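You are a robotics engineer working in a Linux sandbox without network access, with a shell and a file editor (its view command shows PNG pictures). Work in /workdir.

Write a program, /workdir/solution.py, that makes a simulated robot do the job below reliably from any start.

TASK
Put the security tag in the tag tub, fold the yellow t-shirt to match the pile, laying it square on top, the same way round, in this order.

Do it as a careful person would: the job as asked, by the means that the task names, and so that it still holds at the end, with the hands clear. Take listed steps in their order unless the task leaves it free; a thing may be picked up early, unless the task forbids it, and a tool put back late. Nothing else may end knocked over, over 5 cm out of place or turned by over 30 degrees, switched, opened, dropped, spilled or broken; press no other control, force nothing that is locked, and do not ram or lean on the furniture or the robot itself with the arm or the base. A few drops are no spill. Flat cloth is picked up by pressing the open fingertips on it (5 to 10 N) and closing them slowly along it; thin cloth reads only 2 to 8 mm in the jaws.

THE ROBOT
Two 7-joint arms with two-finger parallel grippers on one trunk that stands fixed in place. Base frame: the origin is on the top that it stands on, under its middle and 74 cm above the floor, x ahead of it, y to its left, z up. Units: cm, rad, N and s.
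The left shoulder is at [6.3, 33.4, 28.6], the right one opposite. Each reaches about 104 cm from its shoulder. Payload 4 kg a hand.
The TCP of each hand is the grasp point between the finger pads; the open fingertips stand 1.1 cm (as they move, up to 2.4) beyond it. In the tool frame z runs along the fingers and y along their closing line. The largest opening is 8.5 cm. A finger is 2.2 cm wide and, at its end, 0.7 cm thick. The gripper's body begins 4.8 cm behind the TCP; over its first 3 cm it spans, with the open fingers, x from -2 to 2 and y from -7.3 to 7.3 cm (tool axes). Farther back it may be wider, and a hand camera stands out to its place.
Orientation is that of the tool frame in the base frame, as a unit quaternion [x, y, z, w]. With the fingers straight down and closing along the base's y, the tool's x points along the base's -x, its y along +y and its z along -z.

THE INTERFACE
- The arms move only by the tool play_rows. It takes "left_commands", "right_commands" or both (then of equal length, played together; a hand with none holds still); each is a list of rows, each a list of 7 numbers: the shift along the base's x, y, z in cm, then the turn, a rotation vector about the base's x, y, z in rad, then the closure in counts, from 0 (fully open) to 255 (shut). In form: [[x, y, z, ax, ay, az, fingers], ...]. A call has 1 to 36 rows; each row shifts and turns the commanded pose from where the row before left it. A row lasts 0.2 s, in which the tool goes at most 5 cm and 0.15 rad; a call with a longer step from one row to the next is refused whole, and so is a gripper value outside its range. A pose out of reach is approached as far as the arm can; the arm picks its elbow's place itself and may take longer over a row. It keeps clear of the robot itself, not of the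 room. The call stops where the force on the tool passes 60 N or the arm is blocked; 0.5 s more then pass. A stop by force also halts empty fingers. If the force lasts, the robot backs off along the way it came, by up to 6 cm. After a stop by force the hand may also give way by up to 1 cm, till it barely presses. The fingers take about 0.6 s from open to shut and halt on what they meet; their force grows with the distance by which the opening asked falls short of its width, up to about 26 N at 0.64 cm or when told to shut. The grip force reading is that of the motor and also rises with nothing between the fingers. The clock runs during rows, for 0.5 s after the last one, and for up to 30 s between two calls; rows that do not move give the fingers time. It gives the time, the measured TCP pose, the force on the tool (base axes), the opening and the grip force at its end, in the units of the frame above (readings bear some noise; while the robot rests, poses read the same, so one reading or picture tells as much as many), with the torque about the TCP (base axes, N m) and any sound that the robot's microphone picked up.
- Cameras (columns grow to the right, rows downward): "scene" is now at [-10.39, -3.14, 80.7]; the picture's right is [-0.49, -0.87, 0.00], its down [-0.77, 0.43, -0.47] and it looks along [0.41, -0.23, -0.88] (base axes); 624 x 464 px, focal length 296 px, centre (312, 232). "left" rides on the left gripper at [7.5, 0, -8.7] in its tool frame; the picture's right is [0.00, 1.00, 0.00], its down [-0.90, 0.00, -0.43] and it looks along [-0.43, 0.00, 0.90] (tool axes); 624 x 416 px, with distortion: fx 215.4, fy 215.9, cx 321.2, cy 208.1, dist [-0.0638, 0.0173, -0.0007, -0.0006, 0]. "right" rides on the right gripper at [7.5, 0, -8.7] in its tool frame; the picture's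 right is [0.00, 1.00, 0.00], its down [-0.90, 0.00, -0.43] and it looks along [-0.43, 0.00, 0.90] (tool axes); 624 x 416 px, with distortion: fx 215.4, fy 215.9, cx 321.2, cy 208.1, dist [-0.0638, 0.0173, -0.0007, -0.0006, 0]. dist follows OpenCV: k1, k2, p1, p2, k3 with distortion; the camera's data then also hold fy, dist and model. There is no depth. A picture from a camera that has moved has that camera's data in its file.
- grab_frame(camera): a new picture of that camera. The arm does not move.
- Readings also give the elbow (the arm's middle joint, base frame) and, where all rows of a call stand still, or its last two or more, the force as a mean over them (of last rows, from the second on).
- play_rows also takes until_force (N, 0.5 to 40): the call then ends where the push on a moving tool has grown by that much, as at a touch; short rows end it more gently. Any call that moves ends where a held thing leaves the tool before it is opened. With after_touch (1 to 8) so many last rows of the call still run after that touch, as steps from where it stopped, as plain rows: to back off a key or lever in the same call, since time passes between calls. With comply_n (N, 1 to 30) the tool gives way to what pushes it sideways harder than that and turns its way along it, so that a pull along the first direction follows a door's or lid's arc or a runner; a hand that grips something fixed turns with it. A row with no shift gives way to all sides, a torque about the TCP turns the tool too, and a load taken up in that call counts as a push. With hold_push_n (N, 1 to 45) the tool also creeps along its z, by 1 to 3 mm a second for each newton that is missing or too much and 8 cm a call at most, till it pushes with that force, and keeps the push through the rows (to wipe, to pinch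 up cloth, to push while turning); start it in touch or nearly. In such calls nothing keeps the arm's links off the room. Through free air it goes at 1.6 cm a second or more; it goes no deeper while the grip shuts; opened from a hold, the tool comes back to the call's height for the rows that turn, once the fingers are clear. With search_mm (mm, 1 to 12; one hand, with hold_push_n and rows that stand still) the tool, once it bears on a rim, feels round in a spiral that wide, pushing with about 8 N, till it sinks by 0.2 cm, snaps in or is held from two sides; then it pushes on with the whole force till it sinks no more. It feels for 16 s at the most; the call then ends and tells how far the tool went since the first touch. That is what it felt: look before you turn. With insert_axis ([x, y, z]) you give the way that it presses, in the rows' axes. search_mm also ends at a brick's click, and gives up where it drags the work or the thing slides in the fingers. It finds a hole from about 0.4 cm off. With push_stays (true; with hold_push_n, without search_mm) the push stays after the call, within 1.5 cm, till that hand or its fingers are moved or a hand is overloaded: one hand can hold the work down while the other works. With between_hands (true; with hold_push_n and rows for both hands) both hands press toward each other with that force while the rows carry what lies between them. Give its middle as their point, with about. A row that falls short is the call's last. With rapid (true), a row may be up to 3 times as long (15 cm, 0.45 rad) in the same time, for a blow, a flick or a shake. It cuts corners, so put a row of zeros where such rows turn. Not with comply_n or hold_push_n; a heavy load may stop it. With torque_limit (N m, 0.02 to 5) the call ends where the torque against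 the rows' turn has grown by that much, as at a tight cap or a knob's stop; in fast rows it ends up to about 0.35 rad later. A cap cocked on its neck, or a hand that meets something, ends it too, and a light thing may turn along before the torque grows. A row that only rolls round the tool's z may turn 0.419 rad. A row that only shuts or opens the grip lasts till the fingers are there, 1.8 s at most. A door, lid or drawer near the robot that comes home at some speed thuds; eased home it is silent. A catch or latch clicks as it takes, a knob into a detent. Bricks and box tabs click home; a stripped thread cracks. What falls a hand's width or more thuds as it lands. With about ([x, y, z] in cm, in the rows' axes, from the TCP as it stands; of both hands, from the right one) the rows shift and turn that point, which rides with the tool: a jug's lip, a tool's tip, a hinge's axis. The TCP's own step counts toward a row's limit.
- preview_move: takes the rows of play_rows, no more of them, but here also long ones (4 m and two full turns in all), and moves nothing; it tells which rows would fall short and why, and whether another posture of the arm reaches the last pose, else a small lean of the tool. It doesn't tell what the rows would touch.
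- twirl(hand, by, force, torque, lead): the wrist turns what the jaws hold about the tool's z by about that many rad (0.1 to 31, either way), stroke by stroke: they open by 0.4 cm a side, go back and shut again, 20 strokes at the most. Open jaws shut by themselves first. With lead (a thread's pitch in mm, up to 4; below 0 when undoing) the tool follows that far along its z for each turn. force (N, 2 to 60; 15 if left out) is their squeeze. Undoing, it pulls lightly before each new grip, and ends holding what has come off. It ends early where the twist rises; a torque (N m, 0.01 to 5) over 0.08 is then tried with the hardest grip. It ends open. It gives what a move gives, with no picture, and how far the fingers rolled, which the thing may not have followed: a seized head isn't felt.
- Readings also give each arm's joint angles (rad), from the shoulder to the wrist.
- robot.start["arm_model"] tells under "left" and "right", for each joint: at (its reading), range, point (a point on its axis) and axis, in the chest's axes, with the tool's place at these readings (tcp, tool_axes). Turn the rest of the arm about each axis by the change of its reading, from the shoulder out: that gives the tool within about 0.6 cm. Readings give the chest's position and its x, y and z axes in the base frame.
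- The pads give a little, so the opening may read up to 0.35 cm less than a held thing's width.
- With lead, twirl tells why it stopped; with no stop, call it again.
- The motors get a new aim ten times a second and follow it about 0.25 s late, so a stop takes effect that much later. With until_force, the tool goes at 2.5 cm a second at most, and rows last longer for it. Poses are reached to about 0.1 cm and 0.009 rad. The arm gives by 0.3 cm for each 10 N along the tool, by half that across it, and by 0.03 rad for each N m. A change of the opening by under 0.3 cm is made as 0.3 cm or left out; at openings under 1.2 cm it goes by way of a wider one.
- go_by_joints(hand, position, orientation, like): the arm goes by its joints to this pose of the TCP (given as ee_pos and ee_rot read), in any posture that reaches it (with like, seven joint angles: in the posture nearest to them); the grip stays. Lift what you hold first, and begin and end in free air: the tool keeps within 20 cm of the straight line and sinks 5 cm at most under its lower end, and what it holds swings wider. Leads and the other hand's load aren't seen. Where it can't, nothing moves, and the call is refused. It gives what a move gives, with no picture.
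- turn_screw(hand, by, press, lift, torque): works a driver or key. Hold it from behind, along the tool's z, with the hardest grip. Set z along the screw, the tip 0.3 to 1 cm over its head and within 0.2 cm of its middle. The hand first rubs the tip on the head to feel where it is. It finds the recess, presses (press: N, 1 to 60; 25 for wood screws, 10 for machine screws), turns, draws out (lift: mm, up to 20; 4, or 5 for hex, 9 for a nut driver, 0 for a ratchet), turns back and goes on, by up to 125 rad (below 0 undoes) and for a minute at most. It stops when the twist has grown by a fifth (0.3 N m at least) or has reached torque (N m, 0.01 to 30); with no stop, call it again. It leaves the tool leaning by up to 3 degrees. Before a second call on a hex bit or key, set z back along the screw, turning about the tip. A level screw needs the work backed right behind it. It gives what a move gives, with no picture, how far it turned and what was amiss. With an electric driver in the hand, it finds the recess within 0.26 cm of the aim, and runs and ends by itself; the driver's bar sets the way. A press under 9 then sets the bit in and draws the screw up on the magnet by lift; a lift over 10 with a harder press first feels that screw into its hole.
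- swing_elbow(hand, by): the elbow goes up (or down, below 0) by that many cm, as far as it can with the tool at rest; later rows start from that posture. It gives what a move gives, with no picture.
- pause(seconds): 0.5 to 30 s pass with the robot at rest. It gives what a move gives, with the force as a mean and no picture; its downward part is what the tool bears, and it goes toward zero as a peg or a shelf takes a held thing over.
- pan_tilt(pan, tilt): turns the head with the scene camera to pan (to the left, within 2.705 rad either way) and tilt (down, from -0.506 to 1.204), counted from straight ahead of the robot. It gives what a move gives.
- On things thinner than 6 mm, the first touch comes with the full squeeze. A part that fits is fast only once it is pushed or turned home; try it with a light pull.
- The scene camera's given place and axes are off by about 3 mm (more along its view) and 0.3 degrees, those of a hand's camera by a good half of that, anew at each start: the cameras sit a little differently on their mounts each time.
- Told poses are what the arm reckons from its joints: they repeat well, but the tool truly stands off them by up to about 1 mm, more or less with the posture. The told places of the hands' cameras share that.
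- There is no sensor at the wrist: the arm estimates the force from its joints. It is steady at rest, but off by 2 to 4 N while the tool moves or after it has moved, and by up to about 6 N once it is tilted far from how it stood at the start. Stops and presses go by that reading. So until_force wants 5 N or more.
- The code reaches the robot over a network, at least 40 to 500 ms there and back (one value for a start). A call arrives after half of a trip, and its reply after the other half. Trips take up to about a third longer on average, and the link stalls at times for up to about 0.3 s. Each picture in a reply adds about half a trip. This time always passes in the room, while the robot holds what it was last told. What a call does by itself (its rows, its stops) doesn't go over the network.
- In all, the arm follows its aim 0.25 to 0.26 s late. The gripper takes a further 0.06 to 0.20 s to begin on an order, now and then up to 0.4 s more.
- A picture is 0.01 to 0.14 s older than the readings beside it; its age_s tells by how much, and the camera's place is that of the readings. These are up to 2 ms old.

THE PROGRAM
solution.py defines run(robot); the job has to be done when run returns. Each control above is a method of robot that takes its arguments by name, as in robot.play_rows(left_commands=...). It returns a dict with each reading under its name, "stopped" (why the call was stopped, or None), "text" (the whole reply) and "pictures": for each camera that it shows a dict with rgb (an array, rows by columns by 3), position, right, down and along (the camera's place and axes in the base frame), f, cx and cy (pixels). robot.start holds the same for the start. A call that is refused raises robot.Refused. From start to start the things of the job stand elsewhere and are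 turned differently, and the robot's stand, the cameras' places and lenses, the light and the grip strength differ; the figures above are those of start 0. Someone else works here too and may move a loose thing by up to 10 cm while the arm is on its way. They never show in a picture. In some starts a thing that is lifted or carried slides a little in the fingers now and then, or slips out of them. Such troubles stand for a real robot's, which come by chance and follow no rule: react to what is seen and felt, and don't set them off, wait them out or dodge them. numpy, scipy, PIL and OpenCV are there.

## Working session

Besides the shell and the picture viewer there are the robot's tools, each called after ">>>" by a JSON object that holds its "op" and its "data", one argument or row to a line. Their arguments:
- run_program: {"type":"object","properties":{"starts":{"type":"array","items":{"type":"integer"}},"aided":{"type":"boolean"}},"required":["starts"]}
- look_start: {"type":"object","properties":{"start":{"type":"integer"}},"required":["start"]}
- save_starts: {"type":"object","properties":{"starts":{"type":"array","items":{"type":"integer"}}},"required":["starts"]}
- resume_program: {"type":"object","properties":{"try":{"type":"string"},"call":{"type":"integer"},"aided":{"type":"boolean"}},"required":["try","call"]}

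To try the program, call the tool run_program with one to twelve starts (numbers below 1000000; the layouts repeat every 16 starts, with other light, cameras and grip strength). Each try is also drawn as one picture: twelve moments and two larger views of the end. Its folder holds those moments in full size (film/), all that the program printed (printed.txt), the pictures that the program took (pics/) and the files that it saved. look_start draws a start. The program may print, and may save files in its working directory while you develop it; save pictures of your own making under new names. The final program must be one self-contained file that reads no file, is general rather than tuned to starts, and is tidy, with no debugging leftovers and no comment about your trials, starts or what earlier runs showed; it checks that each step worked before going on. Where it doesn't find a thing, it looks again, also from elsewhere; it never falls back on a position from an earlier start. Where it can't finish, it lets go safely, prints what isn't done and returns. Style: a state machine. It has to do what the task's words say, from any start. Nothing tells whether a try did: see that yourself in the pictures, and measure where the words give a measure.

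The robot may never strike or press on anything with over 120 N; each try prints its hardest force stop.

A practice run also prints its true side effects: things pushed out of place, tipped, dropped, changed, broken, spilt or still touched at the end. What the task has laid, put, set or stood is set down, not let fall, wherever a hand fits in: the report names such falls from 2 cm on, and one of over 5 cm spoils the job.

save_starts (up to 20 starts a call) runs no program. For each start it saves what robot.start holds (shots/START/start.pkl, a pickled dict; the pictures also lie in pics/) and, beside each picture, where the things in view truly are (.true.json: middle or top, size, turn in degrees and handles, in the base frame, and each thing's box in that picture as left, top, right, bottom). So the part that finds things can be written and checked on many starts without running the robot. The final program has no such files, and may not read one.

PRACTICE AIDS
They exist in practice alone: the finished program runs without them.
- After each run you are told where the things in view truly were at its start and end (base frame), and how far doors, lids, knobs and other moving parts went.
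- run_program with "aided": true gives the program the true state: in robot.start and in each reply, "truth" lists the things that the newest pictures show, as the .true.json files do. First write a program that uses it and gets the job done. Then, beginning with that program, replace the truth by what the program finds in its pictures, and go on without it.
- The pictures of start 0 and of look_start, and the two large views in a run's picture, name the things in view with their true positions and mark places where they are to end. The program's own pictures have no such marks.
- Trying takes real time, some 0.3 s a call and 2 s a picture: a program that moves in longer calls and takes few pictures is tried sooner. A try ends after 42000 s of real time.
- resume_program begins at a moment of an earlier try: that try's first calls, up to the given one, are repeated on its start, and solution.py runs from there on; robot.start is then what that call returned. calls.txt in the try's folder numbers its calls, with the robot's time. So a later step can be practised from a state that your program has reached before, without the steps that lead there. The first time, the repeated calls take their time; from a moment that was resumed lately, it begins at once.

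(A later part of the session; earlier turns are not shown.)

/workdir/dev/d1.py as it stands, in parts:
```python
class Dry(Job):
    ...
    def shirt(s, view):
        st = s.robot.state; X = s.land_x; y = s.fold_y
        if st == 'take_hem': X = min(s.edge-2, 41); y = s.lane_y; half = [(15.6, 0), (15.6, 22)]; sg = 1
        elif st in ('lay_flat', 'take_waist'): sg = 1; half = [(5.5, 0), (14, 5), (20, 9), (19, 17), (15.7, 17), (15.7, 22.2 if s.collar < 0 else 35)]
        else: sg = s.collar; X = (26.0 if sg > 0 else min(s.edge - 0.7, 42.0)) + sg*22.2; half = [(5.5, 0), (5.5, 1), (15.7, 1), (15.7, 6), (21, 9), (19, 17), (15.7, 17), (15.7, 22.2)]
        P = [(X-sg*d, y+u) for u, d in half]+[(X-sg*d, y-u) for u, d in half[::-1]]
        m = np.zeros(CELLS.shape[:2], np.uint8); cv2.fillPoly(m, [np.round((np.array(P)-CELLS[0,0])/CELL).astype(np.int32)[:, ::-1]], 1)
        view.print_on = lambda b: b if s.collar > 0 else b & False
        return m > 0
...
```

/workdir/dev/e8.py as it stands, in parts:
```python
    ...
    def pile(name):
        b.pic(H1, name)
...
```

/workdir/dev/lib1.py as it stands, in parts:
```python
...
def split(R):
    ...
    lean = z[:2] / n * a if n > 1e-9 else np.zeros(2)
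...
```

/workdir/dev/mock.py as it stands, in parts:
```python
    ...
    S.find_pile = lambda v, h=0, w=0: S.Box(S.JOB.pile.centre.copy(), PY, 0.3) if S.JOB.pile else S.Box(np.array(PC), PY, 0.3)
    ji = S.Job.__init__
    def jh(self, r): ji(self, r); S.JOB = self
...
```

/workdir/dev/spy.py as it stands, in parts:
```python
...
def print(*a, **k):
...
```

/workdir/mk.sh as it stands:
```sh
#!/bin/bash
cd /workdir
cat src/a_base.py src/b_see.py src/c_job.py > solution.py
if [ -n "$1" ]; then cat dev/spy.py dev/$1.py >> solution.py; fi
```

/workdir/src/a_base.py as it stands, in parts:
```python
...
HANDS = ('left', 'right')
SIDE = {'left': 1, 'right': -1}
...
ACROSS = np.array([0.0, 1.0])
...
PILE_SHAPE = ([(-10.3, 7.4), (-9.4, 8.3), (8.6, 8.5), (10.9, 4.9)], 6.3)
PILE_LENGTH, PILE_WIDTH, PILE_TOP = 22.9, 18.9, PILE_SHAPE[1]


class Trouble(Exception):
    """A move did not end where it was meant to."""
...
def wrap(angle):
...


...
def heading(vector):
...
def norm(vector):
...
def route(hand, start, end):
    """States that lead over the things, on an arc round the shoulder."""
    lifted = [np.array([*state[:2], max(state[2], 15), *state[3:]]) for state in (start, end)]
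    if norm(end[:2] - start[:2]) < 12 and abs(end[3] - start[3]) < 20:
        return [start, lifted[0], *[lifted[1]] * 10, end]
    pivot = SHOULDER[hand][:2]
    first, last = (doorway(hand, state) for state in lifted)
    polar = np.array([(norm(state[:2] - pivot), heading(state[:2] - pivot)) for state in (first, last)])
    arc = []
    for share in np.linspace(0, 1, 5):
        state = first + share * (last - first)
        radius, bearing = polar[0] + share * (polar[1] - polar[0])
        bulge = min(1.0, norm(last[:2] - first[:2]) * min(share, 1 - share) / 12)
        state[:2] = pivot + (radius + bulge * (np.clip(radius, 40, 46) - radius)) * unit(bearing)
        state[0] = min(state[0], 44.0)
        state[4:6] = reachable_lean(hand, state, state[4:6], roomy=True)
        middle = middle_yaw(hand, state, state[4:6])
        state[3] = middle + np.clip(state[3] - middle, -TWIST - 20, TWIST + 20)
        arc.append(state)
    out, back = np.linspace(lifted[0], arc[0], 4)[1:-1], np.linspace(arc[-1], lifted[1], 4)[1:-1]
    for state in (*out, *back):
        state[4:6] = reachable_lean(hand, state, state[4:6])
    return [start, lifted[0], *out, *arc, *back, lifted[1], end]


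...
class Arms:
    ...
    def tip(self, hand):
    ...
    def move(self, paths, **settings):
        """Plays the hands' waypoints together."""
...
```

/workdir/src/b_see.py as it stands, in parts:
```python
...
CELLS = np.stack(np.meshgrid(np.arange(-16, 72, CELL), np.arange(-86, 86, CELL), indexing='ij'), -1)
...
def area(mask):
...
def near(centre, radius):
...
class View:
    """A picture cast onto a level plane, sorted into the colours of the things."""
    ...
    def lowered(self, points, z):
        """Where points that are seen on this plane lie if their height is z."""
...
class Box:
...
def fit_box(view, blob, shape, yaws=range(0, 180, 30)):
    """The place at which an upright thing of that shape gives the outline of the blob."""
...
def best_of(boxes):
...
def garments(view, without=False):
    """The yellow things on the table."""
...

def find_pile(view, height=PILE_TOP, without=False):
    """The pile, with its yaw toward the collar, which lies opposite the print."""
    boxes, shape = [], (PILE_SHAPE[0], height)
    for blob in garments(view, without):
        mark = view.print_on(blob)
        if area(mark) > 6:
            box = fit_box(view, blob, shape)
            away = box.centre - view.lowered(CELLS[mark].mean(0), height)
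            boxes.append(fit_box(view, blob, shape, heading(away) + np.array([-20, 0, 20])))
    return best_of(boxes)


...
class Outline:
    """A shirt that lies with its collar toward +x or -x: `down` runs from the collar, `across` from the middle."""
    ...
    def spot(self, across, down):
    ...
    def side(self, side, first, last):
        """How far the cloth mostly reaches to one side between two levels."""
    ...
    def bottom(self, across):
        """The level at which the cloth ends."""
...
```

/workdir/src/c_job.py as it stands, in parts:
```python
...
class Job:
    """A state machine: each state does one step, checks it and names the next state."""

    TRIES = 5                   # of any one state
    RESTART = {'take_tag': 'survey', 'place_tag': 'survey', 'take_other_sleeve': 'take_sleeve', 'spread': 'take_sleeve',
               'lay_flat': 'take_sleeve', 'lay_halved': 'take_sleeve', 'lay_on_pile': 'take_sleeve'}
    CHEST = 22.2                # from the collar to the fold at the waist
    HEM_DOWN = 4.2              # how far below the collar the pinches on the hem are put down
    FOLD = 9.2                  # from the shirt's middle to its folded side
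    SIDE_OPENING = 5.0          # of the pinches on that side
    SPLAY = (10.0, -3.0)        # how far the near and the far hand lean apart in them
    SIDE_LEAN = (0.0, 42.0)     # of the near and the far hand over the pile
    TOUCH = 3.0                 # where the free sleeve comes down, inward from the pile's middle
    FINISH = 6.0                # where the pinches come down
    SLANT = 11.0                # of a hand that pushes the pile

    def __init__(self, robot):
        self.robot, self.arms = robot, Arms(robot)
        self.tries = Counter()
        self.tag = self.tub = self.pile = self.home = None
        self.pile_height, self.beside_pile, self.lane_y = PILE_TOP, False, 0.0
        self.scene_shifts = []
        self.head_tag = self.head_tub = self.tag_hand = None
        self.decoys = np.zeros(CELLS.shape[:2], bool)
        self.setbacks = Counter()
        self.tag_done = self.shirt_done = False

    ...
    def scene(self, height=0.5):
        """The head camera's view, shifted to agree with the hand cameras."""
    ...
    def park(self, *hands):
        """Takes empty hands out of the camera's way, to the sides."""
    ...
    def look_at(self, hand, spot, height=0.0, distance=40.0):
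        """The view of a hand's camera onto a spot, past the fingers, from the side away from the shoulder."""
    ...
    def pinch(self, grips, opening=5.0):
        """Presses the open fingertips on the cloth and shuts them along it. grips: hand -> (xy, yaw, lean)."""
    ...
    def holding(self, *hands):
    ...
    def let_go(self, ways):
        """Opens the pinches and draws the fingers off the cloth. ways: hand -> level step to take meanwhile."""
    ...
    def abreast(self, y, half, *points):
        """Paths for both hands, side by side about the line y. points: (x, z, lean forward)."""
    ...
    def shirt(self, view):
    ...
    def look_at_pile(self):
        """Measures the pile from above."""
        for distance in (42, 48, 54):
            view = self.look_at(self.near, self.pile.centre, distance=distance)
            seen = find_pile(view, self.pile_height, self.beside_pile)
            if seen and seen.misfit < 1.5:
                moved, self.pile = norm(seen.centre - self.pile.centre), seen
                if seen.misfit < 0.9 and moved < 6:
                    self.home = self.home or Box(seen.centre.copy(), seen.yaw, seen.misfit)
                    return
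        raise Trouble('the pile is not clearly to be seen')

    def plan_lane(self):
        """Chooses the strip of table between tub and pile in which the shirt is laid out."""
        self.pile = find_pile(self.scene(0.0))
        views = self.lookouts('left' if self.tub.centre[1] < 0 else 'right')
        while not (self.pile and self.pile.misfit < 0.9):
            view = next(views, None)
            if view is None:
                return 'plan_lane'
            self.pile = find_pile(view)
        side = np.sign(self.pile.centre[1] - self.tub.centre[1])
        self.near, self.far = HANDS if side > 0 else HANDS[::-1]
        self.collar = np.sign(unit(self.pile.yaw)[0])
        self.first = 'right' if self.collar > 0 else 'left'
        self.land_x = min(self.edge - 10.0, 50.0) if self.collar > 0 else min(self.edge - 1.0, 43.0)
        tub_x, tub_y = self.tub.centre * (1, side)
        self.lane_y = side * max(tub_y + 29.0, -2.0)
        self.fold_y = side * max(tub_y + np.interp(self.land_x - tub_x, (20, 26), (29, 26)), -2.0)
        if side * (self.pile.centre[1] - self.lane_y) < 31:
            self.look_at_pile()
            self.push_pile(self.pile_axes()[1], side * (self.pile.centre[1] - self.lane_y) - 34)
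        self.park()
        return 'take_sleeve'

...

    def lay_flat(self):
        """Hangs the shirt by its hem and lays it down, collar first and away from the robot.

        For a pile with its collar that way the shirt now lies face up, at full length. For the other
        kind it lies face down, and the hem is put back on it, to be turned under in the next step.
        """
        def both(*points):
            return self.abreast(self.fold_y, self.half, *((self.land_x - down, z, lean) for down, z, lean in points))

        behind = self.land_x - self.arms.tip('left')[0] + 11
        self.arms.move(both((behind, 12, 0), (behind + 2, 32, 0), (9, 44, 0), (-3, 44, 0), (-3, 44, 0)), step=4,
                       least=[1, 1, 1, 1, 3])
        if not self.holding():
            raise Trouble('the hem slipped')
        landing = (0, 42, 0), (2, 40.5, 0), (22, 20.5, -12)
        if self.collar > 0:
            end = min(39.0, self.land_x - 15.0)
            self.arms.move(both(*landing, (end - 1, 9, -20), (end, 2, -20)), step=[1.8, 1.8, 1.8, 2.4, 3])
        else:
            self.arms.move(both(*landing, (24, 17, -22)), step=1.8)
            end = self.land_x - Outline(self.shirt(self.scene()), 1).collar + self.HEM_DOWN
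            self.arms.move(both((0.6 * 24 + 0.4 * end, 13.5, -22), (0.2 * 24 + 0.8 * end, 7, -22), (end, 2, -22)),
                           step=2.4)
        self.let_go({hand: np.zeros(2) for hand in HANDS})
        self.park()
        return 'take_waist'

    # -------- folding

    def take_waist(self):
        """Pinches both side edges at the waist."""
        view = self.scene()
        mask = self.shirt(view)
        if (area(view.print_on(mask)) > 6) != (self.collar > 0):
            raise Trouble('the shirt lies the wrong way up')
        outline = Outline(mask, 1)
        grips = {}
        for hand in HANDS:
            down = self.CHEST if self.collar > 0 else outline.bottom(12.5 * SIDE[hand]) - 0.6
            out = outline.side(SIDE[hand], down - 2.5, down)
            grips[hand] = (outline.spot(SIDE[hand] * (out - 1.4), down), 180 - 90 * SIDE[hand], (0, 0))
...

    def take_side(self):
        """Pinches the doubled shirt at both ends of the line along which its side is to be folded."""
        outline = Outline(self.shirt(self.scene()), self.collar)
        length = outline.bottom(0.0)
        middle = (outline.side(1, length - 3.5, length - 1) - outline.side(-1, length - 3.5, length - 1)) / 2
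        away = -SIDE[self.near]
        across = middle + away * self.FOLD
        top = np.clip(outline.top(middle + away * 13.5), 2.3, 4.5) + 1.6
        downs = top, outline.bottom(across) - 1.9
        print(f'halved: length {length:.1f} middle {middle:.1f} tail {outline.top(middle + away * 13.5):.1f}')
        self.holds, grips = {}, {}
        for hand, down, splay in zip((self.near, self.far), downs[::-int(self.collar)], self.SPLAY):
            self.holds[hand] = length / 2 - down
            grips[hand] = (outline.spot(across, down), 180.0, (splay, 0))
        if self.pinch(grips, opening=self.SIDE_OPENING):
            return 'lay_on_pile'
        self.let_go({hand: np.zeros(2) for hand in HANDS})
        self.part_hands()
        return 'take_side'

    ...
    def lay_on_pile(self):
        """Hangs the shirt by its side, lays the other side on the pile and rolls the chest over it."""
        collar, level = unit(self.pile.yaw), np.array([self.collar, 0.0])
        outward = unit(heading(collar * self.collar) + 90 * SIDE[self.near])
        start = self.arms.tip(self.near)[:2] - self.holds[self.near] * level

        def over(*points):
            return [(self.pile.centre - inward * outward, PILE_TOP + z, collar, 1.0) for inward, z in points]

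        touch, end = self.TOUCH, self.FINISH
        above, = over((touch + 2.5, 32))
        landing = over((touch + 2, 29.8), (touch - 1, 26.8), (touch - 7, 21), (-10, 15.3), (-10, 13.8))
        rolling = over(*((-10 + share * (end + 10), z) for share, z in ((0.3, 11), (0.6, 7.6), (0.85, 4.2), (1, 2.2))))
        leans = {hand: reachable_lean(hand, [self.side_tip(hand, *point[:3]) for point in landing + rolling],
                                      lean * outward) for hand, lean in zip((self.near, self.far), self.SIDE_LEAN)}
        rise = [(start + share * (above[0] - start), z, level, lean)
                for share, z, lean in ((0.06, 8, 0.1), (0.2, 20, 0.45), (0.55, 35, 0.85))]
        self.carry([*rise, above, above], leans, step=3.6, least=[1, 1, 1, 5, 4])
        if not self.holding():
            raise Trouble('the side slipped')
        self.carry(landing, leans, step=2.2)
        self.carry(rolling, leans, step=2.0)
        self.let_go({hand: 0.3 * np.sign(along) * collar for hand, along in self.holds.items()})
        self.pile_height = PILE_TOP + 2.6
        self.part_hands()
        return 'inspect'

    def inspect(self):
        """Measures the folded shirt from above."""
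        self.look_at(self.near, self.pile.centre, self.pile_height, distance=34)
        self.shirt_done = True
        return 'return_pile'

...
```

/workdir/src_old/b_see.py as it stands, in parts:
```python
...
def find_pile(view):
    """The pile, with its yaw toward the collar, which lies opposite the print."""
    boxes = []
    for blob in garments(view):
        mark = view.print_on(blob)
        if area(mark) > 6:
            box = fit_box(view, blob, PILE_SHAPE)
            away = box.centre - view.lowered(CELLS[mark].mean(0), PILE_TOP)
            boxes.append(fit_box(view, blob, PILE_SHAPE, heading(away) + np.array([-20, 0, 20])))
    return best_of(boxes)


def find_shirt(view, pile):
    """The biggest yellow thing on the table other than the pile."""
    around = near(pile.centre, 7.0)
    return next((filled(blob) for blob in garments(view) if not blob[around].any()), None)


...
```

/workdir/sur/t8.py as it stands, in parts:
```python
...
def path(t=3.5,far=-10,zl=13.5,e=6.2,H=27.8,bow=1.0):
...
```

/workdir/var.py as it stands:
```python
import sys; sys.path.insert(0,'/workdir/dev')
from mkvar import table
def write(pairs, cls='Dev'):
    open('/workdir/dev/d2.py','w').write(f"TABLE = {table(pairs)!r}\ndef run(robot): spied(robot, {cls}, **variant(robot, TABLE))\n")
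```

View /workdir/v/m.png

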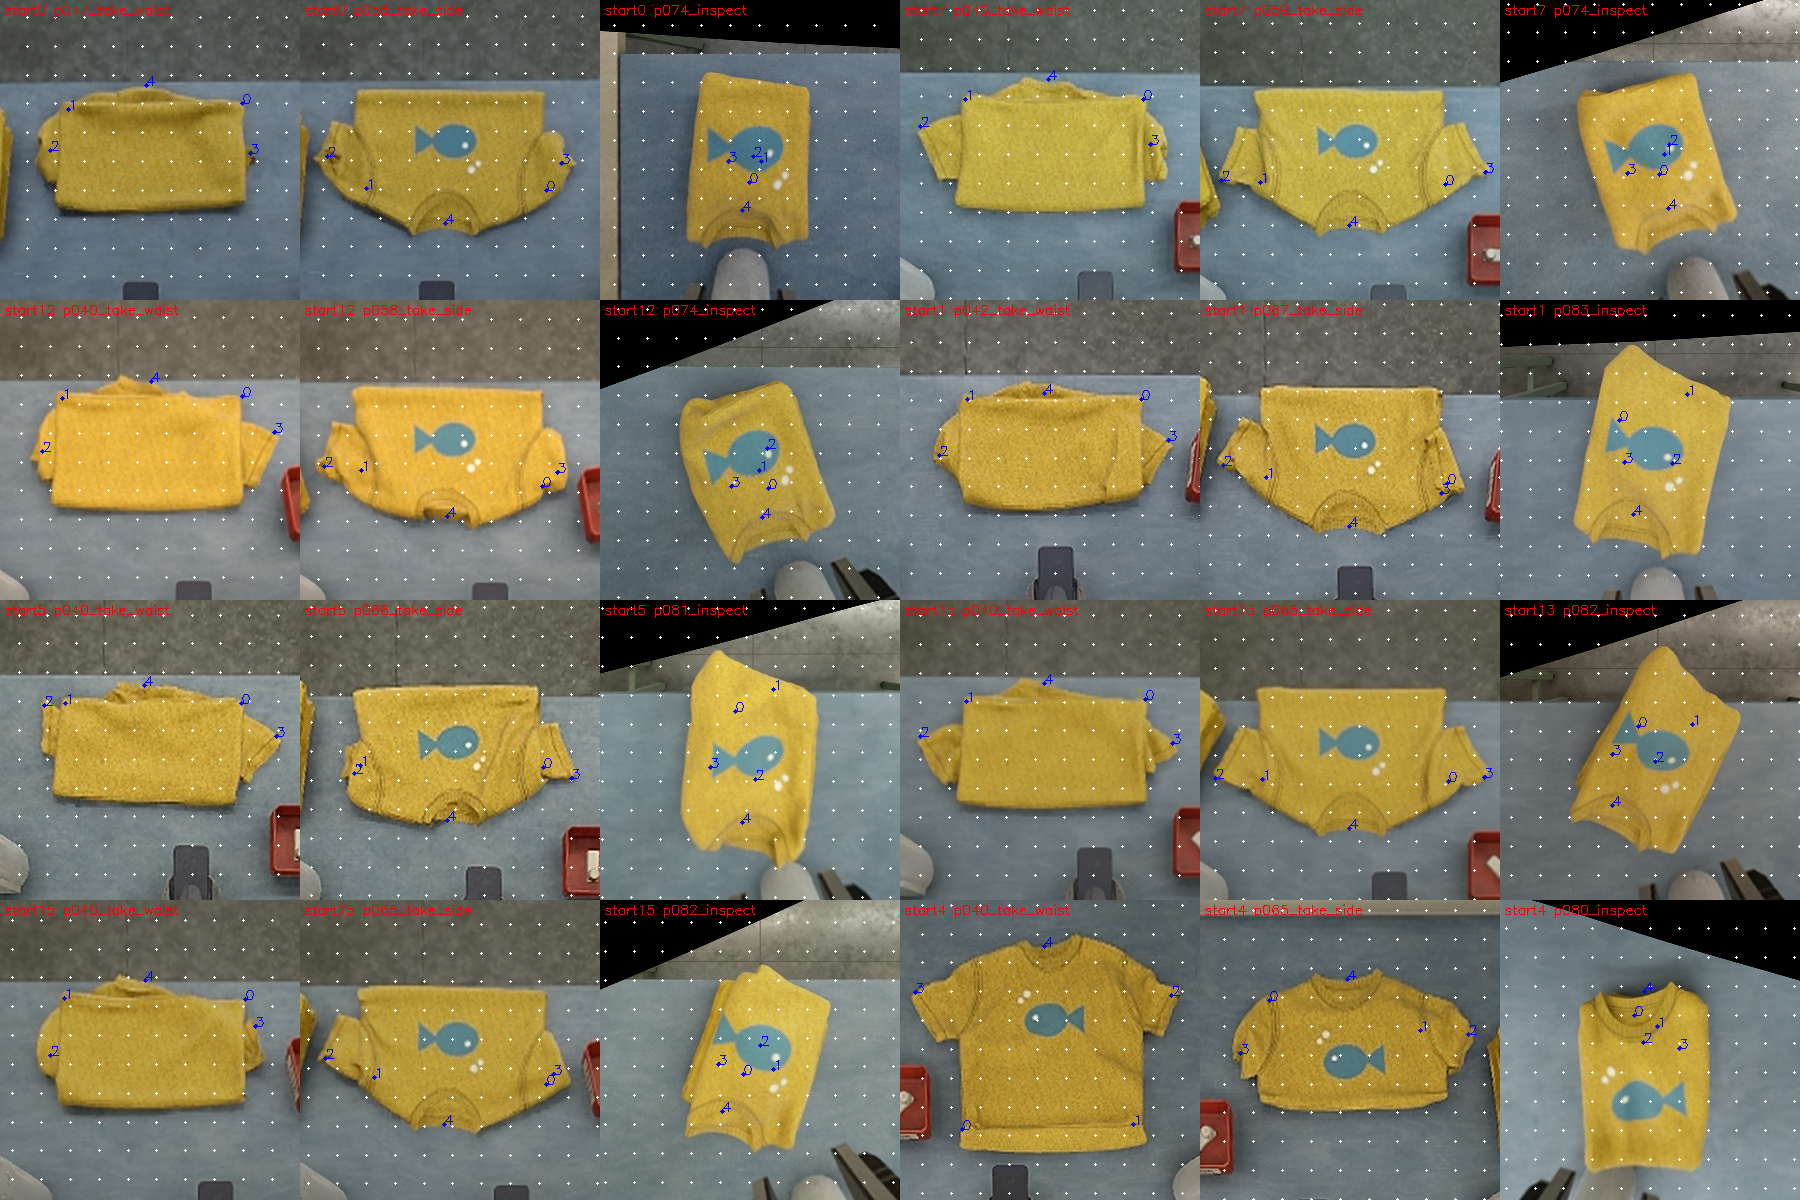

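```bash
cd /workdir; python - <<'E'
import re
p='src/c_job.py'; s=open(p).read()
a=s.index("    def lay_flat(self):"); b=s.index("    def take_side(self):")
new='''    def lay_flat(self):
        """Hangs the shirt by its hem, lays it down collar first and face down, and puts the hem back on the collar."""
        way = -self.collar
        leans = (0, -12, -22, -22) if way > 0 else (-16, 12, 22, 0)

        def both(*points):
            return self.abreast(self.fold_y, self.half,
                                *((self.land_x - way * down, z, lean) for down, z, lean in points))

        behind = way * (self.land_x - self.arms.tip('left')[0] + 12)
        self.arms.move(both((behind - way, 12, 0), (behind + way, 32, leans[0] / 2), (behind / 2, 44, leans[0]),
                            (-3, 44, leans[0]), (-3, 44, leans[0])), step=4, least=[1, 1, 1, 1, 3])
        if not self.holding():
            raise Trouble('the hem slipped')
        self.arms.move(both((0, 42, leans[0]), (2, 40.5, leans[0]), (22, 20.5, leans[1]), (24, 17, leans[2])), step=1.8)
        end = way * self.land_x - Outline(self.shirt(self.scene()), way).collar + self.HEM_DOWN
        self.arms.move(both(*((24 + share * (end - 24), z, leans[2] + share * (leans[3] - leans[2]))
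                              for share, z in ((0.4, 13.5), (0.8, 7), (1, 2)))), step=2.4)
        self.let_go({hand: np.zeros(2) for hand in HANDS})
        self.park()
        return 'take_waist'

    # -------- folding

    def take_waist(self):
        """Pinches both ends of the fold at the waist."""
        outline = Outline(self.shirt(self.scene()), -self.collar)
        grips = {}
        for hand in HANDS:
            down = outline.bottom(12.5 * SIDE[hand]) - 0.6
            out = outline.side(SIDE[hand], down - 2.5, down)
            grips[hand] = (outline.spot(SIDE[hand] * (out - 1.4), down), 180 - 90 * SIDE[hand], (0, 0))
        self.half = norm(grips['left'][0] - grips['right'][0]) / 2 + 0.1
        if self.pinch(grips, opening=4.5):
            return 'lay_halved'
        self.let_go({hand: SIDE[hand] * ACROSS for hand in HANDS})
        self.park()
        return 'take_waist'

    def lay_halved(self):
        """Hangs the shirt by its waist and lays it down doubled, chest up, with its collar as the pile's."""
        waist = min(self.wall - 33.0, 28.0) if self.collar > 0 else min(self.edge - 0.7, 42.0)
        rest, final = (0, 8) if self.collar > 0 else (-24, -18)

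        def both(*points):
            return self.abreast(self.fold_y, self.half, *points)

        start, x = self.arms.tip('left')[0] - 2 * self.collar, waist + 24.0 * self.collar
        self.arms.move(both((start, 8, rest / 2), ((start + x) / 2 - self.collar, 21, rest), (x, 27.5, rest),
                            (x, 27.5, rest)), step=4, least=[1, 1, 2, 3])
        if not self.holding():
            raise Trouble('the waist slipped')
        self.arms.move(both(*((waist + up * self.collar, z, rest + share * (final - rest)) for up, z, share in
                              ((23, 22, 0), (20, 19, 0), (9, 9, 0.6), (4, 4, 1), (1.5, 1.8, 1)))), step=2.2)
        self.let_go({hand: np.zeros(2) for hand in HANDS})
        self.park()
        return 'fetch_pile'

'''
s=s[:a]+new+s[b:]
s=s.replace("    CHEST = 22.2                # from the collar to the fold at the waist\n","").replace("HEM_DOWN = 4.2 ","HEM_DOWN = 0.2 ")
s=s.replace("self.land_x = min(self.edge - 10.0, 50.0) if self.collar > 0 else","self.land_x = min(self.wall - 32.5, 28.0) if self.collar > 0 else")
open(p,'w').write(s)
p='dev/d1.py'; s=open(p).read()
s=s.replace("sg = 1; half = [(5.5, 0), (14, 5), (20, 9), (19, 17), (15.7, 17), (15.7, 22.2 if s.collar < 0 else 35)]","sg = -s.collar; half = [(5.5, 0), (14, 5), (20, 9), (19, 17), (15.7, 17), (15.7, 21.5)]")
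s=s.replace("X = (26.0 if sg > 0","X = (min(s.wall-33, 28) if sg > 0")
open(p,'w').write(s)
E
./mk.sh d1; cd dev; python mock.py 2 4 9 14 0 1 2>&1 | cut -c1-230
```

```text
===== 2 t 147 survey take_tag place_tag check_tag plan_lane take_sleeve take_hem lay_flat take_waist lay_halved fetch_pile take_side lay_on_pile inspect return_pile finish
   NOTE survey YAW left 130 YAW left 140 YAW left 150 YAW right 130 | #1 t=5.9 real=0   l [40.0,58.0,28.0] 195 [0,0] F0 w5 q[0.5,0.2,1.1,1.7,-0.2,1.3,0.4] n27 r [40.0,-58.0,28.0] 165 [0,0] F0 w5 q[0.8,0.4,-0.0,1.3,0.0,1.
   NOTE take_side CLEARANCE -1.2 | #48 t=105.1 real=0   l [46.3,6.9,15.0] 180 [-3,0] F0 w5 q[0.5,0.2,1.1,1.7,-0.2,1.3,-0.6] n15
   NOTE take_side CLEARANCE 1.1 | #49 t=108.2 real=0   l [46.2,6.9,0.2] 180 [-3,0] F0 w0.3 q[0.5,0.2,1.1,1.7,-0.2,1.3,-0.6] n13 r [29.8,6.9,0.3] 180 [10,0] F0 w0.3 q[0.8,0.4,-0.0,1.3,0
   NOTE lay_on_pile CLEARANCE 1.3 | #50 t=113.3 real=0   l [38.6,-30.7,38.3] 166 [-10,-41] F0 w0.3 q[0.5,0.2,1.1,1.7,-0.2,1.3,-0.6] n23 r [22.5,-26.7,38.3] 166 [-10,0] F0 w0.3 q[0.8,0.4,
===== 4 t 180 survey take_tag place_tag check_tag plan_lane take_sleeve take_hem lay_flat take_waist lay_halved fetch_pile take_side lay_on_pile inspect return_pile finish
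   NOTE survey YAW left -130 YAW left -140 YAW left -150 YAW left -160 YAW right 130 YAW right 140 YAW right 150 | #1 t=5.7 real=0   l [40.0,58.0,28.0] 195 [0,0] F0 w5 q[2.4,-0.7,1.3,1.8,0.7,1.6,0.4] n26 r [40.0,-58.0,28.0] 165 [0
   NOTE take_tag YAW left -130 YAW left -140 | #6 t=13.4 real=0   l [-1.5,11.3,15.0] 326 [24,-6] F0 w5 q[2.4,-0.7,1.3,1.8,0.7,1.6,1.3] n36
   NOTE place_tag YAW left -130 YAW left -140 | #10 t=25.1 real=0   l [19.9,19.1,17.0] 135 [-8,8] F0 w2.0 q[2.4,-0.7,1.3,1.8,0.7,1.6,0.0] n34
   NOTE take_side CLEARANCE 1.1 | #63 t=124.7 real=0   l [43.9,-0.7,15.0] 180 [-3,0] F0 w5 q[2.4,-0.7,1.3,1.8,0.7,1.6,-0.7] n15
   NOTE take_side CLEARANCE 1.1 | #65 t=127.8 real=0   l [43.8,-0.7,0.2] 180 [-3,0] F0 w0.3 q[2.4,-0.7,1.3,1.8,0.7,1.6,-0.7] n13 r [27.4,-0.7,0.3] 180 [10,0] F0 w0.3 q[-0.1,0.4,-0.7,1.
   NOTE lay_on_pile CLEARANCE 1.2 | #66 t=132.7 real=0   l [35.2,-36.4,38.3] 182 [4,-44] F0 w0.3 q[2.4,-0.7,1.3,1.8,0.7,1.6,-1.1] n22 r [18.6,-37.0,38.3] 182 [-18,6] F0 w0.3 q[-0.1,0.4,-
===== 9 t 172 survey take_tag place_tag check_tag plan_lane take_sleeve take_hem lay_flat take_waist lay_halved fetch_pile take_side lay_on_pile inspect return_pile finish
   NOTE survey YAW left -130 YAW left -140 YAW left -150 YAW left -160 YAW left -170 YAW right 130 YAW right 140 | #1 t=6.5 real=0   l [40.0,58.0,28.0] 195 [0,0] F0 w5 q[-0.9,0.6,-1.5,1.7,0.6,1.4,0.4] n30 r [40.0,-58.0,28.0] 165 [
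   NOTE take_tag STRAIN left 2 | #4 t=12.8 real=0   l [2.2,19.1,15.0] 49 [20,20] F0 w5 q[-0.9,0.6,-1.5,1.7,0.6,1.4,0.2] n29
   NOTE place_tag STRAIN left 2 | #9 t=22.1 real=0   l [19.9,19.1,17.0] 135 [-8,8] F0 w2.0 q[-0.9,0.6,-1.5,1.7,0.6,1.4,0.0] n21
   NOTE take_side CLEARANCE 1.1 | #58 t=116.9 real=0   l [43.9,-0.7,15.0] 180 [-3,0] F0 w5 q[-0.9,0.6,-1.5,1.7,0.6,1.4,-0.7] n15
   NOTE take_side CLEARANCE 1.1 | #60 t=120.0 real=0   l [43.8,-0.7,0.2] 180 [-3,0] F0 w0.3 q[-0.9,0.6,-1.5,1.7,0.6,1.4,-0.7] n13 r [27.4,-0.7,0.3] 180 [10,0] F0 w0.3 q[0.4,0.2,-0.3,1.
   NOTE lay_on_pile CLEARANCE 0.8 | #61 t=125.1 real=0   l [34.2,-37.2,38.3] 198 [14,-42] F0 w0.3 q[-0.9,0.6,-1.5,1.7,0.6,1.4,-1.5] n23 r [18.4,-42.3,38.3] 198 [-14,6] F0 w0.3 q[0.4,0.2,
   NOTE return_pile YAW right -130 YAW right -140 | #79 t=160.4 real=0   r [48.1,-53.2,15.0] 18 [-7,-2] F0 w5 q[0.4,0.2,-0.3,1.5,0.1,1.4,-2.4] n20
   NOTE return_pile YAW right -140 | #80 t=161.7 real=0   r [47.9,-53.2,-0.0] 18 [-7,-2] F0 w5 q[0.4,0.2,-0.3,1.5,0.1,1.4,-2.4] n4
   NOTE return_pile YAW right -130 YAW right -140 | #81 t=164.0 real=0   r [36.1,-57.1,0.1] 18 [-10,-3] F0 w5 q[0.4,0.2,-0.3,1.5,0.1,1.4,-2.3] n9
   NOTE return_pile YAW right -130 | #82 t=164.7 real=0   r [38.5,-56.3,0.1] 18 [-10,-3] F0 w5 q[0.4,0.2,-0.3,1.5,0.1,1.4,-2.3] n1
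   NOTE return_pile YAW right -130 | #83 t=166.0 real=0   r [39.0,-56.1,16.0] 18 [-10,-3] F0 w5 q[0.4,0.2,-0.3,1.5,0.1,1.4,-2.3] n4
===== 14 t 143 survey take_tag place_tag check_tag plan_lane take_sleeve take_hem lay_flat take_waist lay_halved fetch_pile take_side lay_on_pile inspect return_pile finish
   NOTE survey YAW left -130 YAW left -140 YAW left -150 YAW left -160 YAW left -170 YAW right 130 YAW right 140 | #1 t=6.5 real=0   l [40.0,58.0,28.0] 195 [0,0] F0 w5 q[-0.9,0.5,-1.4,1.7,0.5,1.4,0.4] n30 r [40.0,-58.0,28.0] 165 [
   NOTE take_side CLEARANCE -1.2 | #48 t=101.3 real=0   l [46.3,4.3,15.0] 180 [-3,0] F0 w5 q[-0.9,0.5,-1.4,1.7,0.5,1.4,-0.6] n16
   NOTE take_side CLEARANCE 1.1 | #50 t=104.4 real=0   l [46.2,4.3,0.2] 180 [-3,0] F0 w0.3 q[-0.9,0.5,-1.4,1.7,0.5,1.4,-0.6] n13 r [29.8,4.3,0.3] 180 [10,0] F0 w0.3 q[0.6,0.3,-0.1,1.4,
   NOTE lay_on_pile CLEARANCE 1.0 | #51 t=109.3 real=0   l [36.0,-31.4,38.3] 180 [0,-42] F0 w0.3 q[-0.9,0.5,-1.4,1.7,0.5,1.4,-1.0] n22 r [19.4,-31.5,38.3] 180 [-18,-2] F0 w0.3 q[0.6,0.3,
   NOTE lay_on_pile CLEARANCE 1.0 | #52 t=112.4 real=0   l [36.0,-46.9,20.1] 180 [0,-42] F0 w0.3 q[-0.9,0.5,-1.4,1.7,0.5,1.4,-1.1] n13 r [19.4,-47.0,20.1] 180 [-18,-2] F0 w0.3 q[0.6,0.3,
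   NOTE lay_on_pile CLEARANCE 1.0 | #53 t=115.1 real=0   l [36.0,-30.9,8.5] 180 [0,-42] F0 w0.3 q[-0.9,0.5,-1.4,1.7,0.5,1.4,-0.9] n11 r [19.4,-31.0,8.5] 180 [-18,-2] F0 w0.3 q[0.6,0.3,-0
   NOTE lay_on_pile CLEARANCE 1.1 | #54 t=117.0 real=0   l [36.7,-27.4,16.2] 180 [0,-42] F0 w5 q[-0.9,0.5,-1.4,1.7,0.5,1.4,-0.9] n7 r [20.3,-30.8,17.3] 180 [-18,-2] F0 w5 q[0.6,0.3,-0.1,
===== 0 t 142 survey take_tag place_tag check_tag plan_lane take_sleeve take_hem lay_flat take_waist lay_halved fetch_pile take_side lay_on_pile inspect return_pile finish
   NOTE survey YAW left -130 YAW left -140 YAW right -130 YAW right -140 YAW right -150 | #1 t=5.9 real=0   l [40.0,58.0,28.0] 195 [0,0] F0 w5 q[0.6,0.6,-0.2,0.9,0.1,1.7,0.4] n27 r [40.0,-58.0,28.0] 165 [0,0] F0 w5 q[-0.1,0.1,0.6,
   NOTE take_side CLEARANCE 1.1 | #49 t=100.7 real=0   r [40.1,-11.3,15.0] 180 [-3,0] F0 w5 q[-0.1,0.1,0.6,1.6,-0.1,1.5,-0.5] n12
   NOTE take_side CLEARANCE 1.1 | #50 t=103.8 real=0   l [23.6,-11.3,0.3] 180 [10,0] F0 w0.3 q[0.6,0.6,-0.2,0.9,0.1,1.7,-1.3] n13 r [40.0,-11.3,0.2] 180 [-3,0] F0 w0.3 q[-0.1,0.1,0.6,1
   NOTE lay_on_pile CLEARANCE 1.2 | #51 t=108.9 real=0   l [19.6,27.3,38.3] 174 [-14,6] F0 w0.3 q[0.6,0.6,-0.2,0.9,0.1,1.7,-0.3] n23 r [36.1,25.5,38.3] 174 [4,42] F0 w0.3 q[-0.1,0.1,0.6,
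   NOTE lay_on_pile CLEARANCE 1.4 | #52 t=112.0 real=0   l [21.2,42.7,20.1] 174 [-14,6] F0 w0.3 q[0.6,0.6,-0.2,0.9,0.1,1.7,0.4] n13 r [37.8,40.9,20.1] 174 [4,42] F0 w0.3 q[-0.1,0.1,0.6,1
   NOTE lay_on_pile CLEARANCE 1.4 | #53 t=114.7 real=0   l [19.6,26.8,8.5] 174 [-14,6] F0 w0.3 q[0.6,0.6,-0.2,0.9,0.1,1.7,-0.3] n11 r [36.1,25.0,8.5] 174 [4,42] F0 w0.3 q[-0.1,0.1,0.6,1.
   NOTE lay_on_pile CLEARANCE 1.4 | #54 t=116.6 real=0   l [20.2,26.3,17.4] 174 [-14,6] F0 w5 q[0.6,0.6,-0.2,0.9,0.1,1.7,-0.3] n7 r [36.4,21.4,16.2] 174 [4,42] F0 w5 q[-0.1,0.1,0.6,1.6,-
===== 1 t 182 survey take_tag place_tag check_tag plan_lane take_sleeve take_hem lay_flat take_waist lay_halved fetch_pile take_side lay_on_pile inspect return_pile finish
   NOTE survey YAW left -130 YAW left -140 YAW left -150 YAW right 130 YAW right 140 YAW right 150 YAW right 160 YAW right 170 | #1 t=6.5 real=0   l [40.0,58.0,28.0] 195 [0,0] F0 w5 q[0.2,0.4,-0.5,1.4,0.2,1.3,0.4] n30 r [40.0,-58.
   NOTE take_side CLEARANCE 1.1 | #59 t=121.3 real=0   r [36.9,-8.7,15.0] 180 [-3,0] F0 w5 q[2.0,-0.6,1.2,1.7,0.5,1.6,-0.6] n12
   NOTE take_side CLEARANCE 1.1 | #60 t=124.4 real=0   l [20.4,-8.7,0.3] 180 [10,0] F0 w0.3 q[0.2,0.4,-0.5,1.4,0.2,1.3,-1.4] n13 r [36.8,-8.7,0.2] 180 [-3,0] F0 w0.3 q[2.0,-0.6,1.2,1.7
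   NOTE lay_on_pile CLEARANCE 0.8 | #61 t=129.5 real=0   l [20.0,29.1,38.3] 165 [-16,2] F0 w0.3 q[0.2,0.4,-0.5,1.4,0.2,1.3,0.0] n23 r [36.1,24.8,38.3] 165 [11,41] F0 w0.3 q[2.0,-0.6,1.2,
```

```bash
cd /workdir; cat > dev/t_pile.py <<'E'
import sys,glob,pickle,numpy as np
sys.path.insert(0,'/workdir'); import solution as S
for d in sorted(glob.glob(f'runs/{sys.argv[1]}_*'),key=lambda d:int(d.split('start')[1])):
    fs=sorted(glob.glob(d+'/p*_inspect.pkl'))[:1]+sorted(glob.glob(d+'/p*_return_pile.pkl'))[:3]
    out=[]
    for f in fs:
        p=pickle.load(open(f,'rb'))
        B=sorted([t for t in p['truth'] if 'folded' in t['name']],key=lambda t:-t['centre'][2])
        v=S.View(p,0.0); c,yaw=p['pile']
        gs=[g for g in S.garments(v) if (g&S.near(c,5)).any()]
        if not gs: out.append('none'); continue
        b=S.fit_box(v,gs[0],(S.PILE_SHAPE[0],9.0),[yaw])
        out.append(f"m{b.misfit:.1f} d{np.round(b.centre-B[0]['centre'][:2],1)} y{S.wrap(b.yaw-B[0]['yaw']-90):.0f}" if B else 'nobox')
    print(d[5:],' | '.join(out))
E
sleep 20; python dev/t_pile.py 017
```

```text
017_start0 m0.7 d[2.2 0.1] y5 | m0.6 d[2.3 0.1] y5 | m0.7 d[ 2.1 -0. ] y4
017_start1 m2.2 d[ 2.1 -0. ] y2 | m2.1 d[ 2.2 -0. ] y2 | m2.2 d[ 2. -0.] y2 | m2.1 d[ 1.9 -0.1] y2
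017_start2 m2.0 d[0.2 0.6] y-0 | m2.0 d[0.2 0.6] y0 | m1.9 d[0.  0.5] y-0 | m1.8 d[-0.2  0.4] y0
017_start4 m1.2 d[-0.8 -0.1] y-2 | m1.2 d[-0.8 -0.1] y-2 | m1.0 d[-0.7 -0.1] y-4 | m0.9 d[-0.7 -0.1] y-4
017_start5 m2.1 d[1.8 1.3] y5 | m2.2 d[1.7 1.2] y5 | m2.0 d[1.7 1.2] y5 | m1.9 d[1.7 1.2] y5
017_start7 m0.6 d[2.2 0.2] y2 | m0.6 d[2.2 0.2] y2 | m0.9 d[1.8 0.3] y1 | m0.9 d[1.8 0.3] y1
017_start9 m1.5 d[-0.5 -1.1] y-2 | m1.5 d[-0.6 -1.1] y-2 | m1.4 d[-0.6 -1.1] y-2 | m1.4 d[-0.5 -1.1] y-1
017_start11 m2.7 d[-1.   0.3] y-2 | m2.4 d[ 0.1 -0.1] y-0 | m2.5 d[-0.7  0.2] y-1 | m2.4 d[-0.7  0.2] y-1
017_start12 m0.5 d[0.9 1.1] y4 | m0.5 d[1.  1.1] y3 | m0.6 d[0.8 1.4] y3
017_start13 m1.9 d[1.7 0.5] y3 | m1.9 d[1.7 0.6] y2 | m1.8 d[1.6 0.7] y2 | m1.9 d[1.4 0.7] y2
017_start14 m1.3 d[ 0.  -0.7] y-3 | m1.0 d[ 0.  -0.7] y-3 | m1.2 d[ 0.  -0.8] y-2 | m1.1 d[ 0.2 -0.8] y-1
017_start15 m1.1 d[1.2 0.7] y3 | m1.1 d[1.1 0.7] y3 | m1.1 d[1.  0.8] y3 | m1.0 d[1.  0.8] y2
```

```bash
cd /workdir; python - <<'E'
import pickle,glob
for s in (0,1,4):
    f=sorted(glob.glob(f'runs/017_start{s}/p*_inspect.pkl'))[0]
    p=pickle.load(open(f,'rb'))
    for t in p['truth']:
        if 'own_corners' in t or ('folded' in t['name'] and s==0): print({k:v for k,v in t.items() if k not in('box',)})
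E
tail -5 runs/017_start0/printed.txt | cut -c1-600; ls runs/017_start0 | head -50 | tr '\n' ' '
```

```text
{'name': 'yellow t-shirt', 'centre': [30.4, 31.6, 7.8], 'corners': [[41.8, 37.6, 9.0], [18.1, 40.4, 7.6], [18.0, 23.1, 7.1], [40.0, 23.5, 8.3]], 'top_z': 10.3, 'own_corners': [[22.7, 31.7, 7.8], [26.4, 29.5, 7.3], [27.3, 31.0, 6.4], [26.3, 35.3, 7.9]], 'lies_open': 0.27, 'neck': [17.8, 32.8, 6.4]}
{'name': 'folded yellow t-shirt', 'centre': [27.4, 31.5, 5.2], 'size': [18.9, 22.9, 2.1], 'yaw': 83.0, 'tilt': 0, 'foot_top_z': [4.2, 6.2]}
{'name': 'folded yellow t-shirt', 'centre': [27.1, 32.7, 3.1], 'size': [18.9, 22.9, 2.1], 'yaw': 84.0, 'tilt': 0, 'foot_top_z': [1.8, 4.3]}
{'name': 'folded yellow t-shirt', 'centre': [26.6, 32.4, 1.0], 'size': [18.9, 22.9, 2.1], 'yaw': 82.0, 'tilt': 0, 'foot_top_z': [-0.2, 2.2]}
{'name': 'yellow t-shirt', 'centre': [35.5, 34.1, 6.8], 'corners': [[49.3, 37.7, 4.0], [23.4, 45.5, 6.5], [20.3, 27.5, 7.5], [41.3, 23.1, 8.2]], 'top_z': 9.4, 'own_corners': [[36.8, 39.5, 7.3], [41.4, 27.8, 3.0], [29.5, 30.4, 6.3], [29.6, 38.6, 7.4]], 'lies_open': 0.33, 'neck': [20.6, 37.1, 6.4]}
{'name': 'yellow t-shirt', 'centre': [27.1, -40.3, 7.7], 'corners': [[17.0, -32.7, 9.2], [16.8, -47.6, 9.0], [39.6, -47.7, 7.4], [38.3, -31.3, 7.9]], 'top_z': 10.8, 'own_corners': [[35.0, -37.2, 7.5], [33.0, -41.3, 6.9], [30.2, -38.8, 6.4], [29.2, -45.0, 8.1]], 'lies_open': 0.28, 'neck': [39.1, -38.9, 6.4]}
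calls.txt film film.png log.txt p003_survey.pkl p005_take_tag.pkl p009_place_tag.pkl p013_check_tag.pkl p015_plan_lane.pkl p017_plan_lane.pkl p024_plan_lane.pkl p026_take_sleeve.pkl p031_take_other_sleeve.pkl p038_take_hem.pkl p043_lay_flat.pkl p047_take_waist.pkl p054_fetch_pile.pkl p056_fetch_pile.pkl p058_take_side.pkl p063_lay_on_pile.pkl p065_lay_on_pile.pkl p067_lay_on_pile.pkl p074_inspect.pkl p076_inspect.pkl p078_return_pile.pkl p085_return_pile.pkl pics printed.txt solution.py 
```

```bash
cd /workdir; python - <<'E'
p='src/c_job.py'; s=open(p).read()
s=s.replace("waist = min(self.wall - 33.0, 28.0) if self.collar > 0","waist = min(self.wall - 32.6, 26.0) if self.collar > 0")
s=s.replace('''            seen = find_pile(view, self.pile_height, self.beside_pile)
''','''            seen = self.find_topped(view) if self.topping else find_pile(view, self.beside_pile)
''')
s=s.replace('''    def plan_lane(self):''','''    def find_topped(self, view):
        """The pile with the shirt on it, allowing for what the shirt adds to its outline."""
        seen = find_topped_pile(view, self.pile)
        return seen and Box(seen.centre - self.topping.centre, seen.yaw - self.topping.yaw,
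                            0.5 * abs(seen.misfit - self.topping.misfit))

    def plan_lane(self):''')
s=s.replace("self.pile_height, self.beside_pile, self.lane_y = PILE_TOP, False, 0.0","self.topping, self.beside_pile, self.lane_y = None, False, 0.0")
s=s.replace("        self.pile_height = PILE_TOP + 2.6\n","")
s=s.replace('''        self.look_at(self.near, self.pile.centre, self.pile_height, distance=34)
''','''        view = self.look_at(self.near, self.pile.centre, distance=42)
        seen = find_topped_pile(view, self.pile)
        if seen is None:
            raise Trouble('the pile is not to be seen')
        self.topping = Box(seen.centre - self.pile.centre, wrap(seen.yaw - self.pile.yaw), seen.misfit)
''')
s=s.replace('''            return [(self.pile.centre - inward * outward, PILE_TOP + z, collar, 1.0) for inward, z in points]''','''            return [(self.pile.centre + self.SHIFT * collar - inward * outward, PILE_TOP + z, collar, 1.0)
                    for inward, z in points]''')
s=s.replace("    SLANT = 11.0 ","    SHIFT = 1.0                 # toward the collar, as the waist creeps while the shirt is laid\n    SLANT = 11.0 ")
open(p,'w').write(s)
p='src/b_see.py'; s=open(p).read()
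s=s.replace('''def find_pile(view, height=PILE_TOP, without=False):
    """The pile, with its yaw toward the collar, which lies opposite the print."""
    boxes, shape = [], (PILE_SHAPE[0], height)
''','''def find_pile(view, without=False):
    """The pile, with its yaw toward the collar, which lies opposite the print."""
    boxes = []
''').replace('''            box = fit_box(view, blob, shape)
            away = box.centre - view.lowered(CELLS[mark].mean(0), height)
            boxes.append(fit_box(view, blob, shape, heading(away) + np.array([-20, 0, 20])))
    return best_of(boxes)
''','''            box = fit_box(view, blob, PILE_SHAPE)
            away = box.centre - view.lowered(CELLS[mark].mean(0), PILE_TOP)
            boxes.append(fit_box(view, blob, PILE_SHAPE, heading(away) + np.array([-20, 0, 20])))
    return best_of(boxes)


def find_topped_pile(view, pile):
    """The outline of the pile with the shirt on it, near to where the pile was last."""
    blob = max(garments(view), key=lambda blob: area(blob & near(pile.centre, 14)), default=None)
    return None if blob is None else fit_box(view, blob, (PILE_SHAPE[0], FOLD_TOP), [pile.yaw])
''')
open(p,'w').write(s)
p='src/a_base.py'; s=open(p).read()
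s=s.replace("PILE_LENGTH, PILE_WIDTH, PILE_TOP = 22.9, 18.9, PILE_SHAPE[1]\n","PILE_LENGTH, PILE_WIDTH, PILE_TOP = 22.9, 18.9, PILE_SHAPE[1]\nFOLD_TOP = PILE_TOP + 2.6       # with the folded shirt on it\n")
open(p,'w').write(s)
p='dev/mock.py'; s=open(p).read()
s=s.replace("    ji = S.Job.__init__","    S.find_topped_pile = lambda v, p: S.Box(p.centre.copy(), p.yaw, 0.3)\n    ji = S.Job.__init__")
open(p,'w').write(s)
E
grep -n "pile_height" src/*.py; ./mk.sh d1; cd dev; python mock.py 2 4 1 2>&1 | grep -v "survey YAW\|CLEARANCE [01]\|_tag" | cut -c1-200; cat mkvar.py
```

```text
   NOTE take_side CLEARANCE -1.2 | #48 t=105.1 real=0   l [46.3,6.9,15.0] 180 [-3,0] F0 w5 q[0.5,0.2,1.1,1.7,-0.2,1.3,-0.6] n15
# usage: mkvar.py name "start:dict(...)" ... ; writes a table keyed by scene focal length
import sys, pickle
def table(pairs):
    out = {}
    for s, d in pairs:
        f = pickle.load(open(f'/workdir/shots/{s}/start.pkl','rb'))['pictures']['scene']['f']
        assert all(abs(f-g) > 1e-4 for g in out), s
        out[float(f)] = d
    return out
```

>>> {"op": "save_starts", "data": {
  "starts": [320,321,325,327,333,335,322,323,324,329,331,334]
}}

```text
shots/320: start.pkl, pics/000_scene.true.json, pics/000_right.true.json, pics/000_left.true.json
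shots/321: start.pkl, pics/000_scene.true.json, pics/000_right.true.json, pics/000_left.true.json
shots/325: start.pkl, pics/000_scene.true.json, pics/000_right.true.json, pics/000_left.true.json
shots/327: start.pkl, pics/000_scene.true.json, pics/000_right.true.json, pics/000_left.true.json
shots/333: start.pkl, pics/000_scene.true.json, pics/000_right.true.json, pics/000_left.true.json
shots/335: start.pkl, pics/000_scene.true.json, pics/000_right.true.json, pics/000_left.true.json
shots/322: start.pkl, pics/000_scene.true.json, pics/000_right.true.json, pics/000_left.true.json
shots/323: start.pkl, pics/000_scene.true.json, pics/000_right.true.json, pics/000_left.true.json
shots/324: start.pkl, pics/000_scene.true.json, pics/000_right.true.json, pics/000_left.true.json
shots/329: start.pkl, pics/000_scene.true.json, pics/000_right.true.json, pics/000_left.true.json
shots/331: start.pkl, pics/000_scene.true.json, pics/000_right.true.json, pics/000_left.true.json
shots/334: start.pkl, pics/000_scene.true.json, pics/000_right.true.json, pics/000_left.true.json
```

```bash
cd /workdir; sed -i 's/min(s.wall-33, 28)/26.0/' dev/d1.py; sed -i 's/state\[0\] = min(state\[0\], 44.0)/state[0] = min(state[0], max(44.0, last[0]))/' src/a_base.py; ./mk.sh d1; (cd dev; python mock.py 2 4 2>&1 | grep -v "survey YAW\|CLEARANCE [01]\|NOTE ...._tag\|NOTE place_tag" | cut -c1-200)
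python -c "
from var import write
write([(s,{'SIDE_OPENING':6.5} if s in (321,327,335,323,329,334) else {}) for s in (320, 321, 325, 327, 333, 335, 322, 323, 324, 329, 331, 334)])"; ./mk.sh d2; python -c "import solution"
```

```text
===== 2 t 145 survey take_tag place_tag check_tag plan_lane take_sleeve take_hem lay_flat take_waist lay_halved fetch_pile take_side lay_on_pile inspect return_pile finish
===== 4 t 178 survey take_tag place_tag check_tag plan_lane take_sleeve take_hem lay_flat take_waist lay_halved fetch_pile take_side lay_on_pile inspect return_pile finish
```

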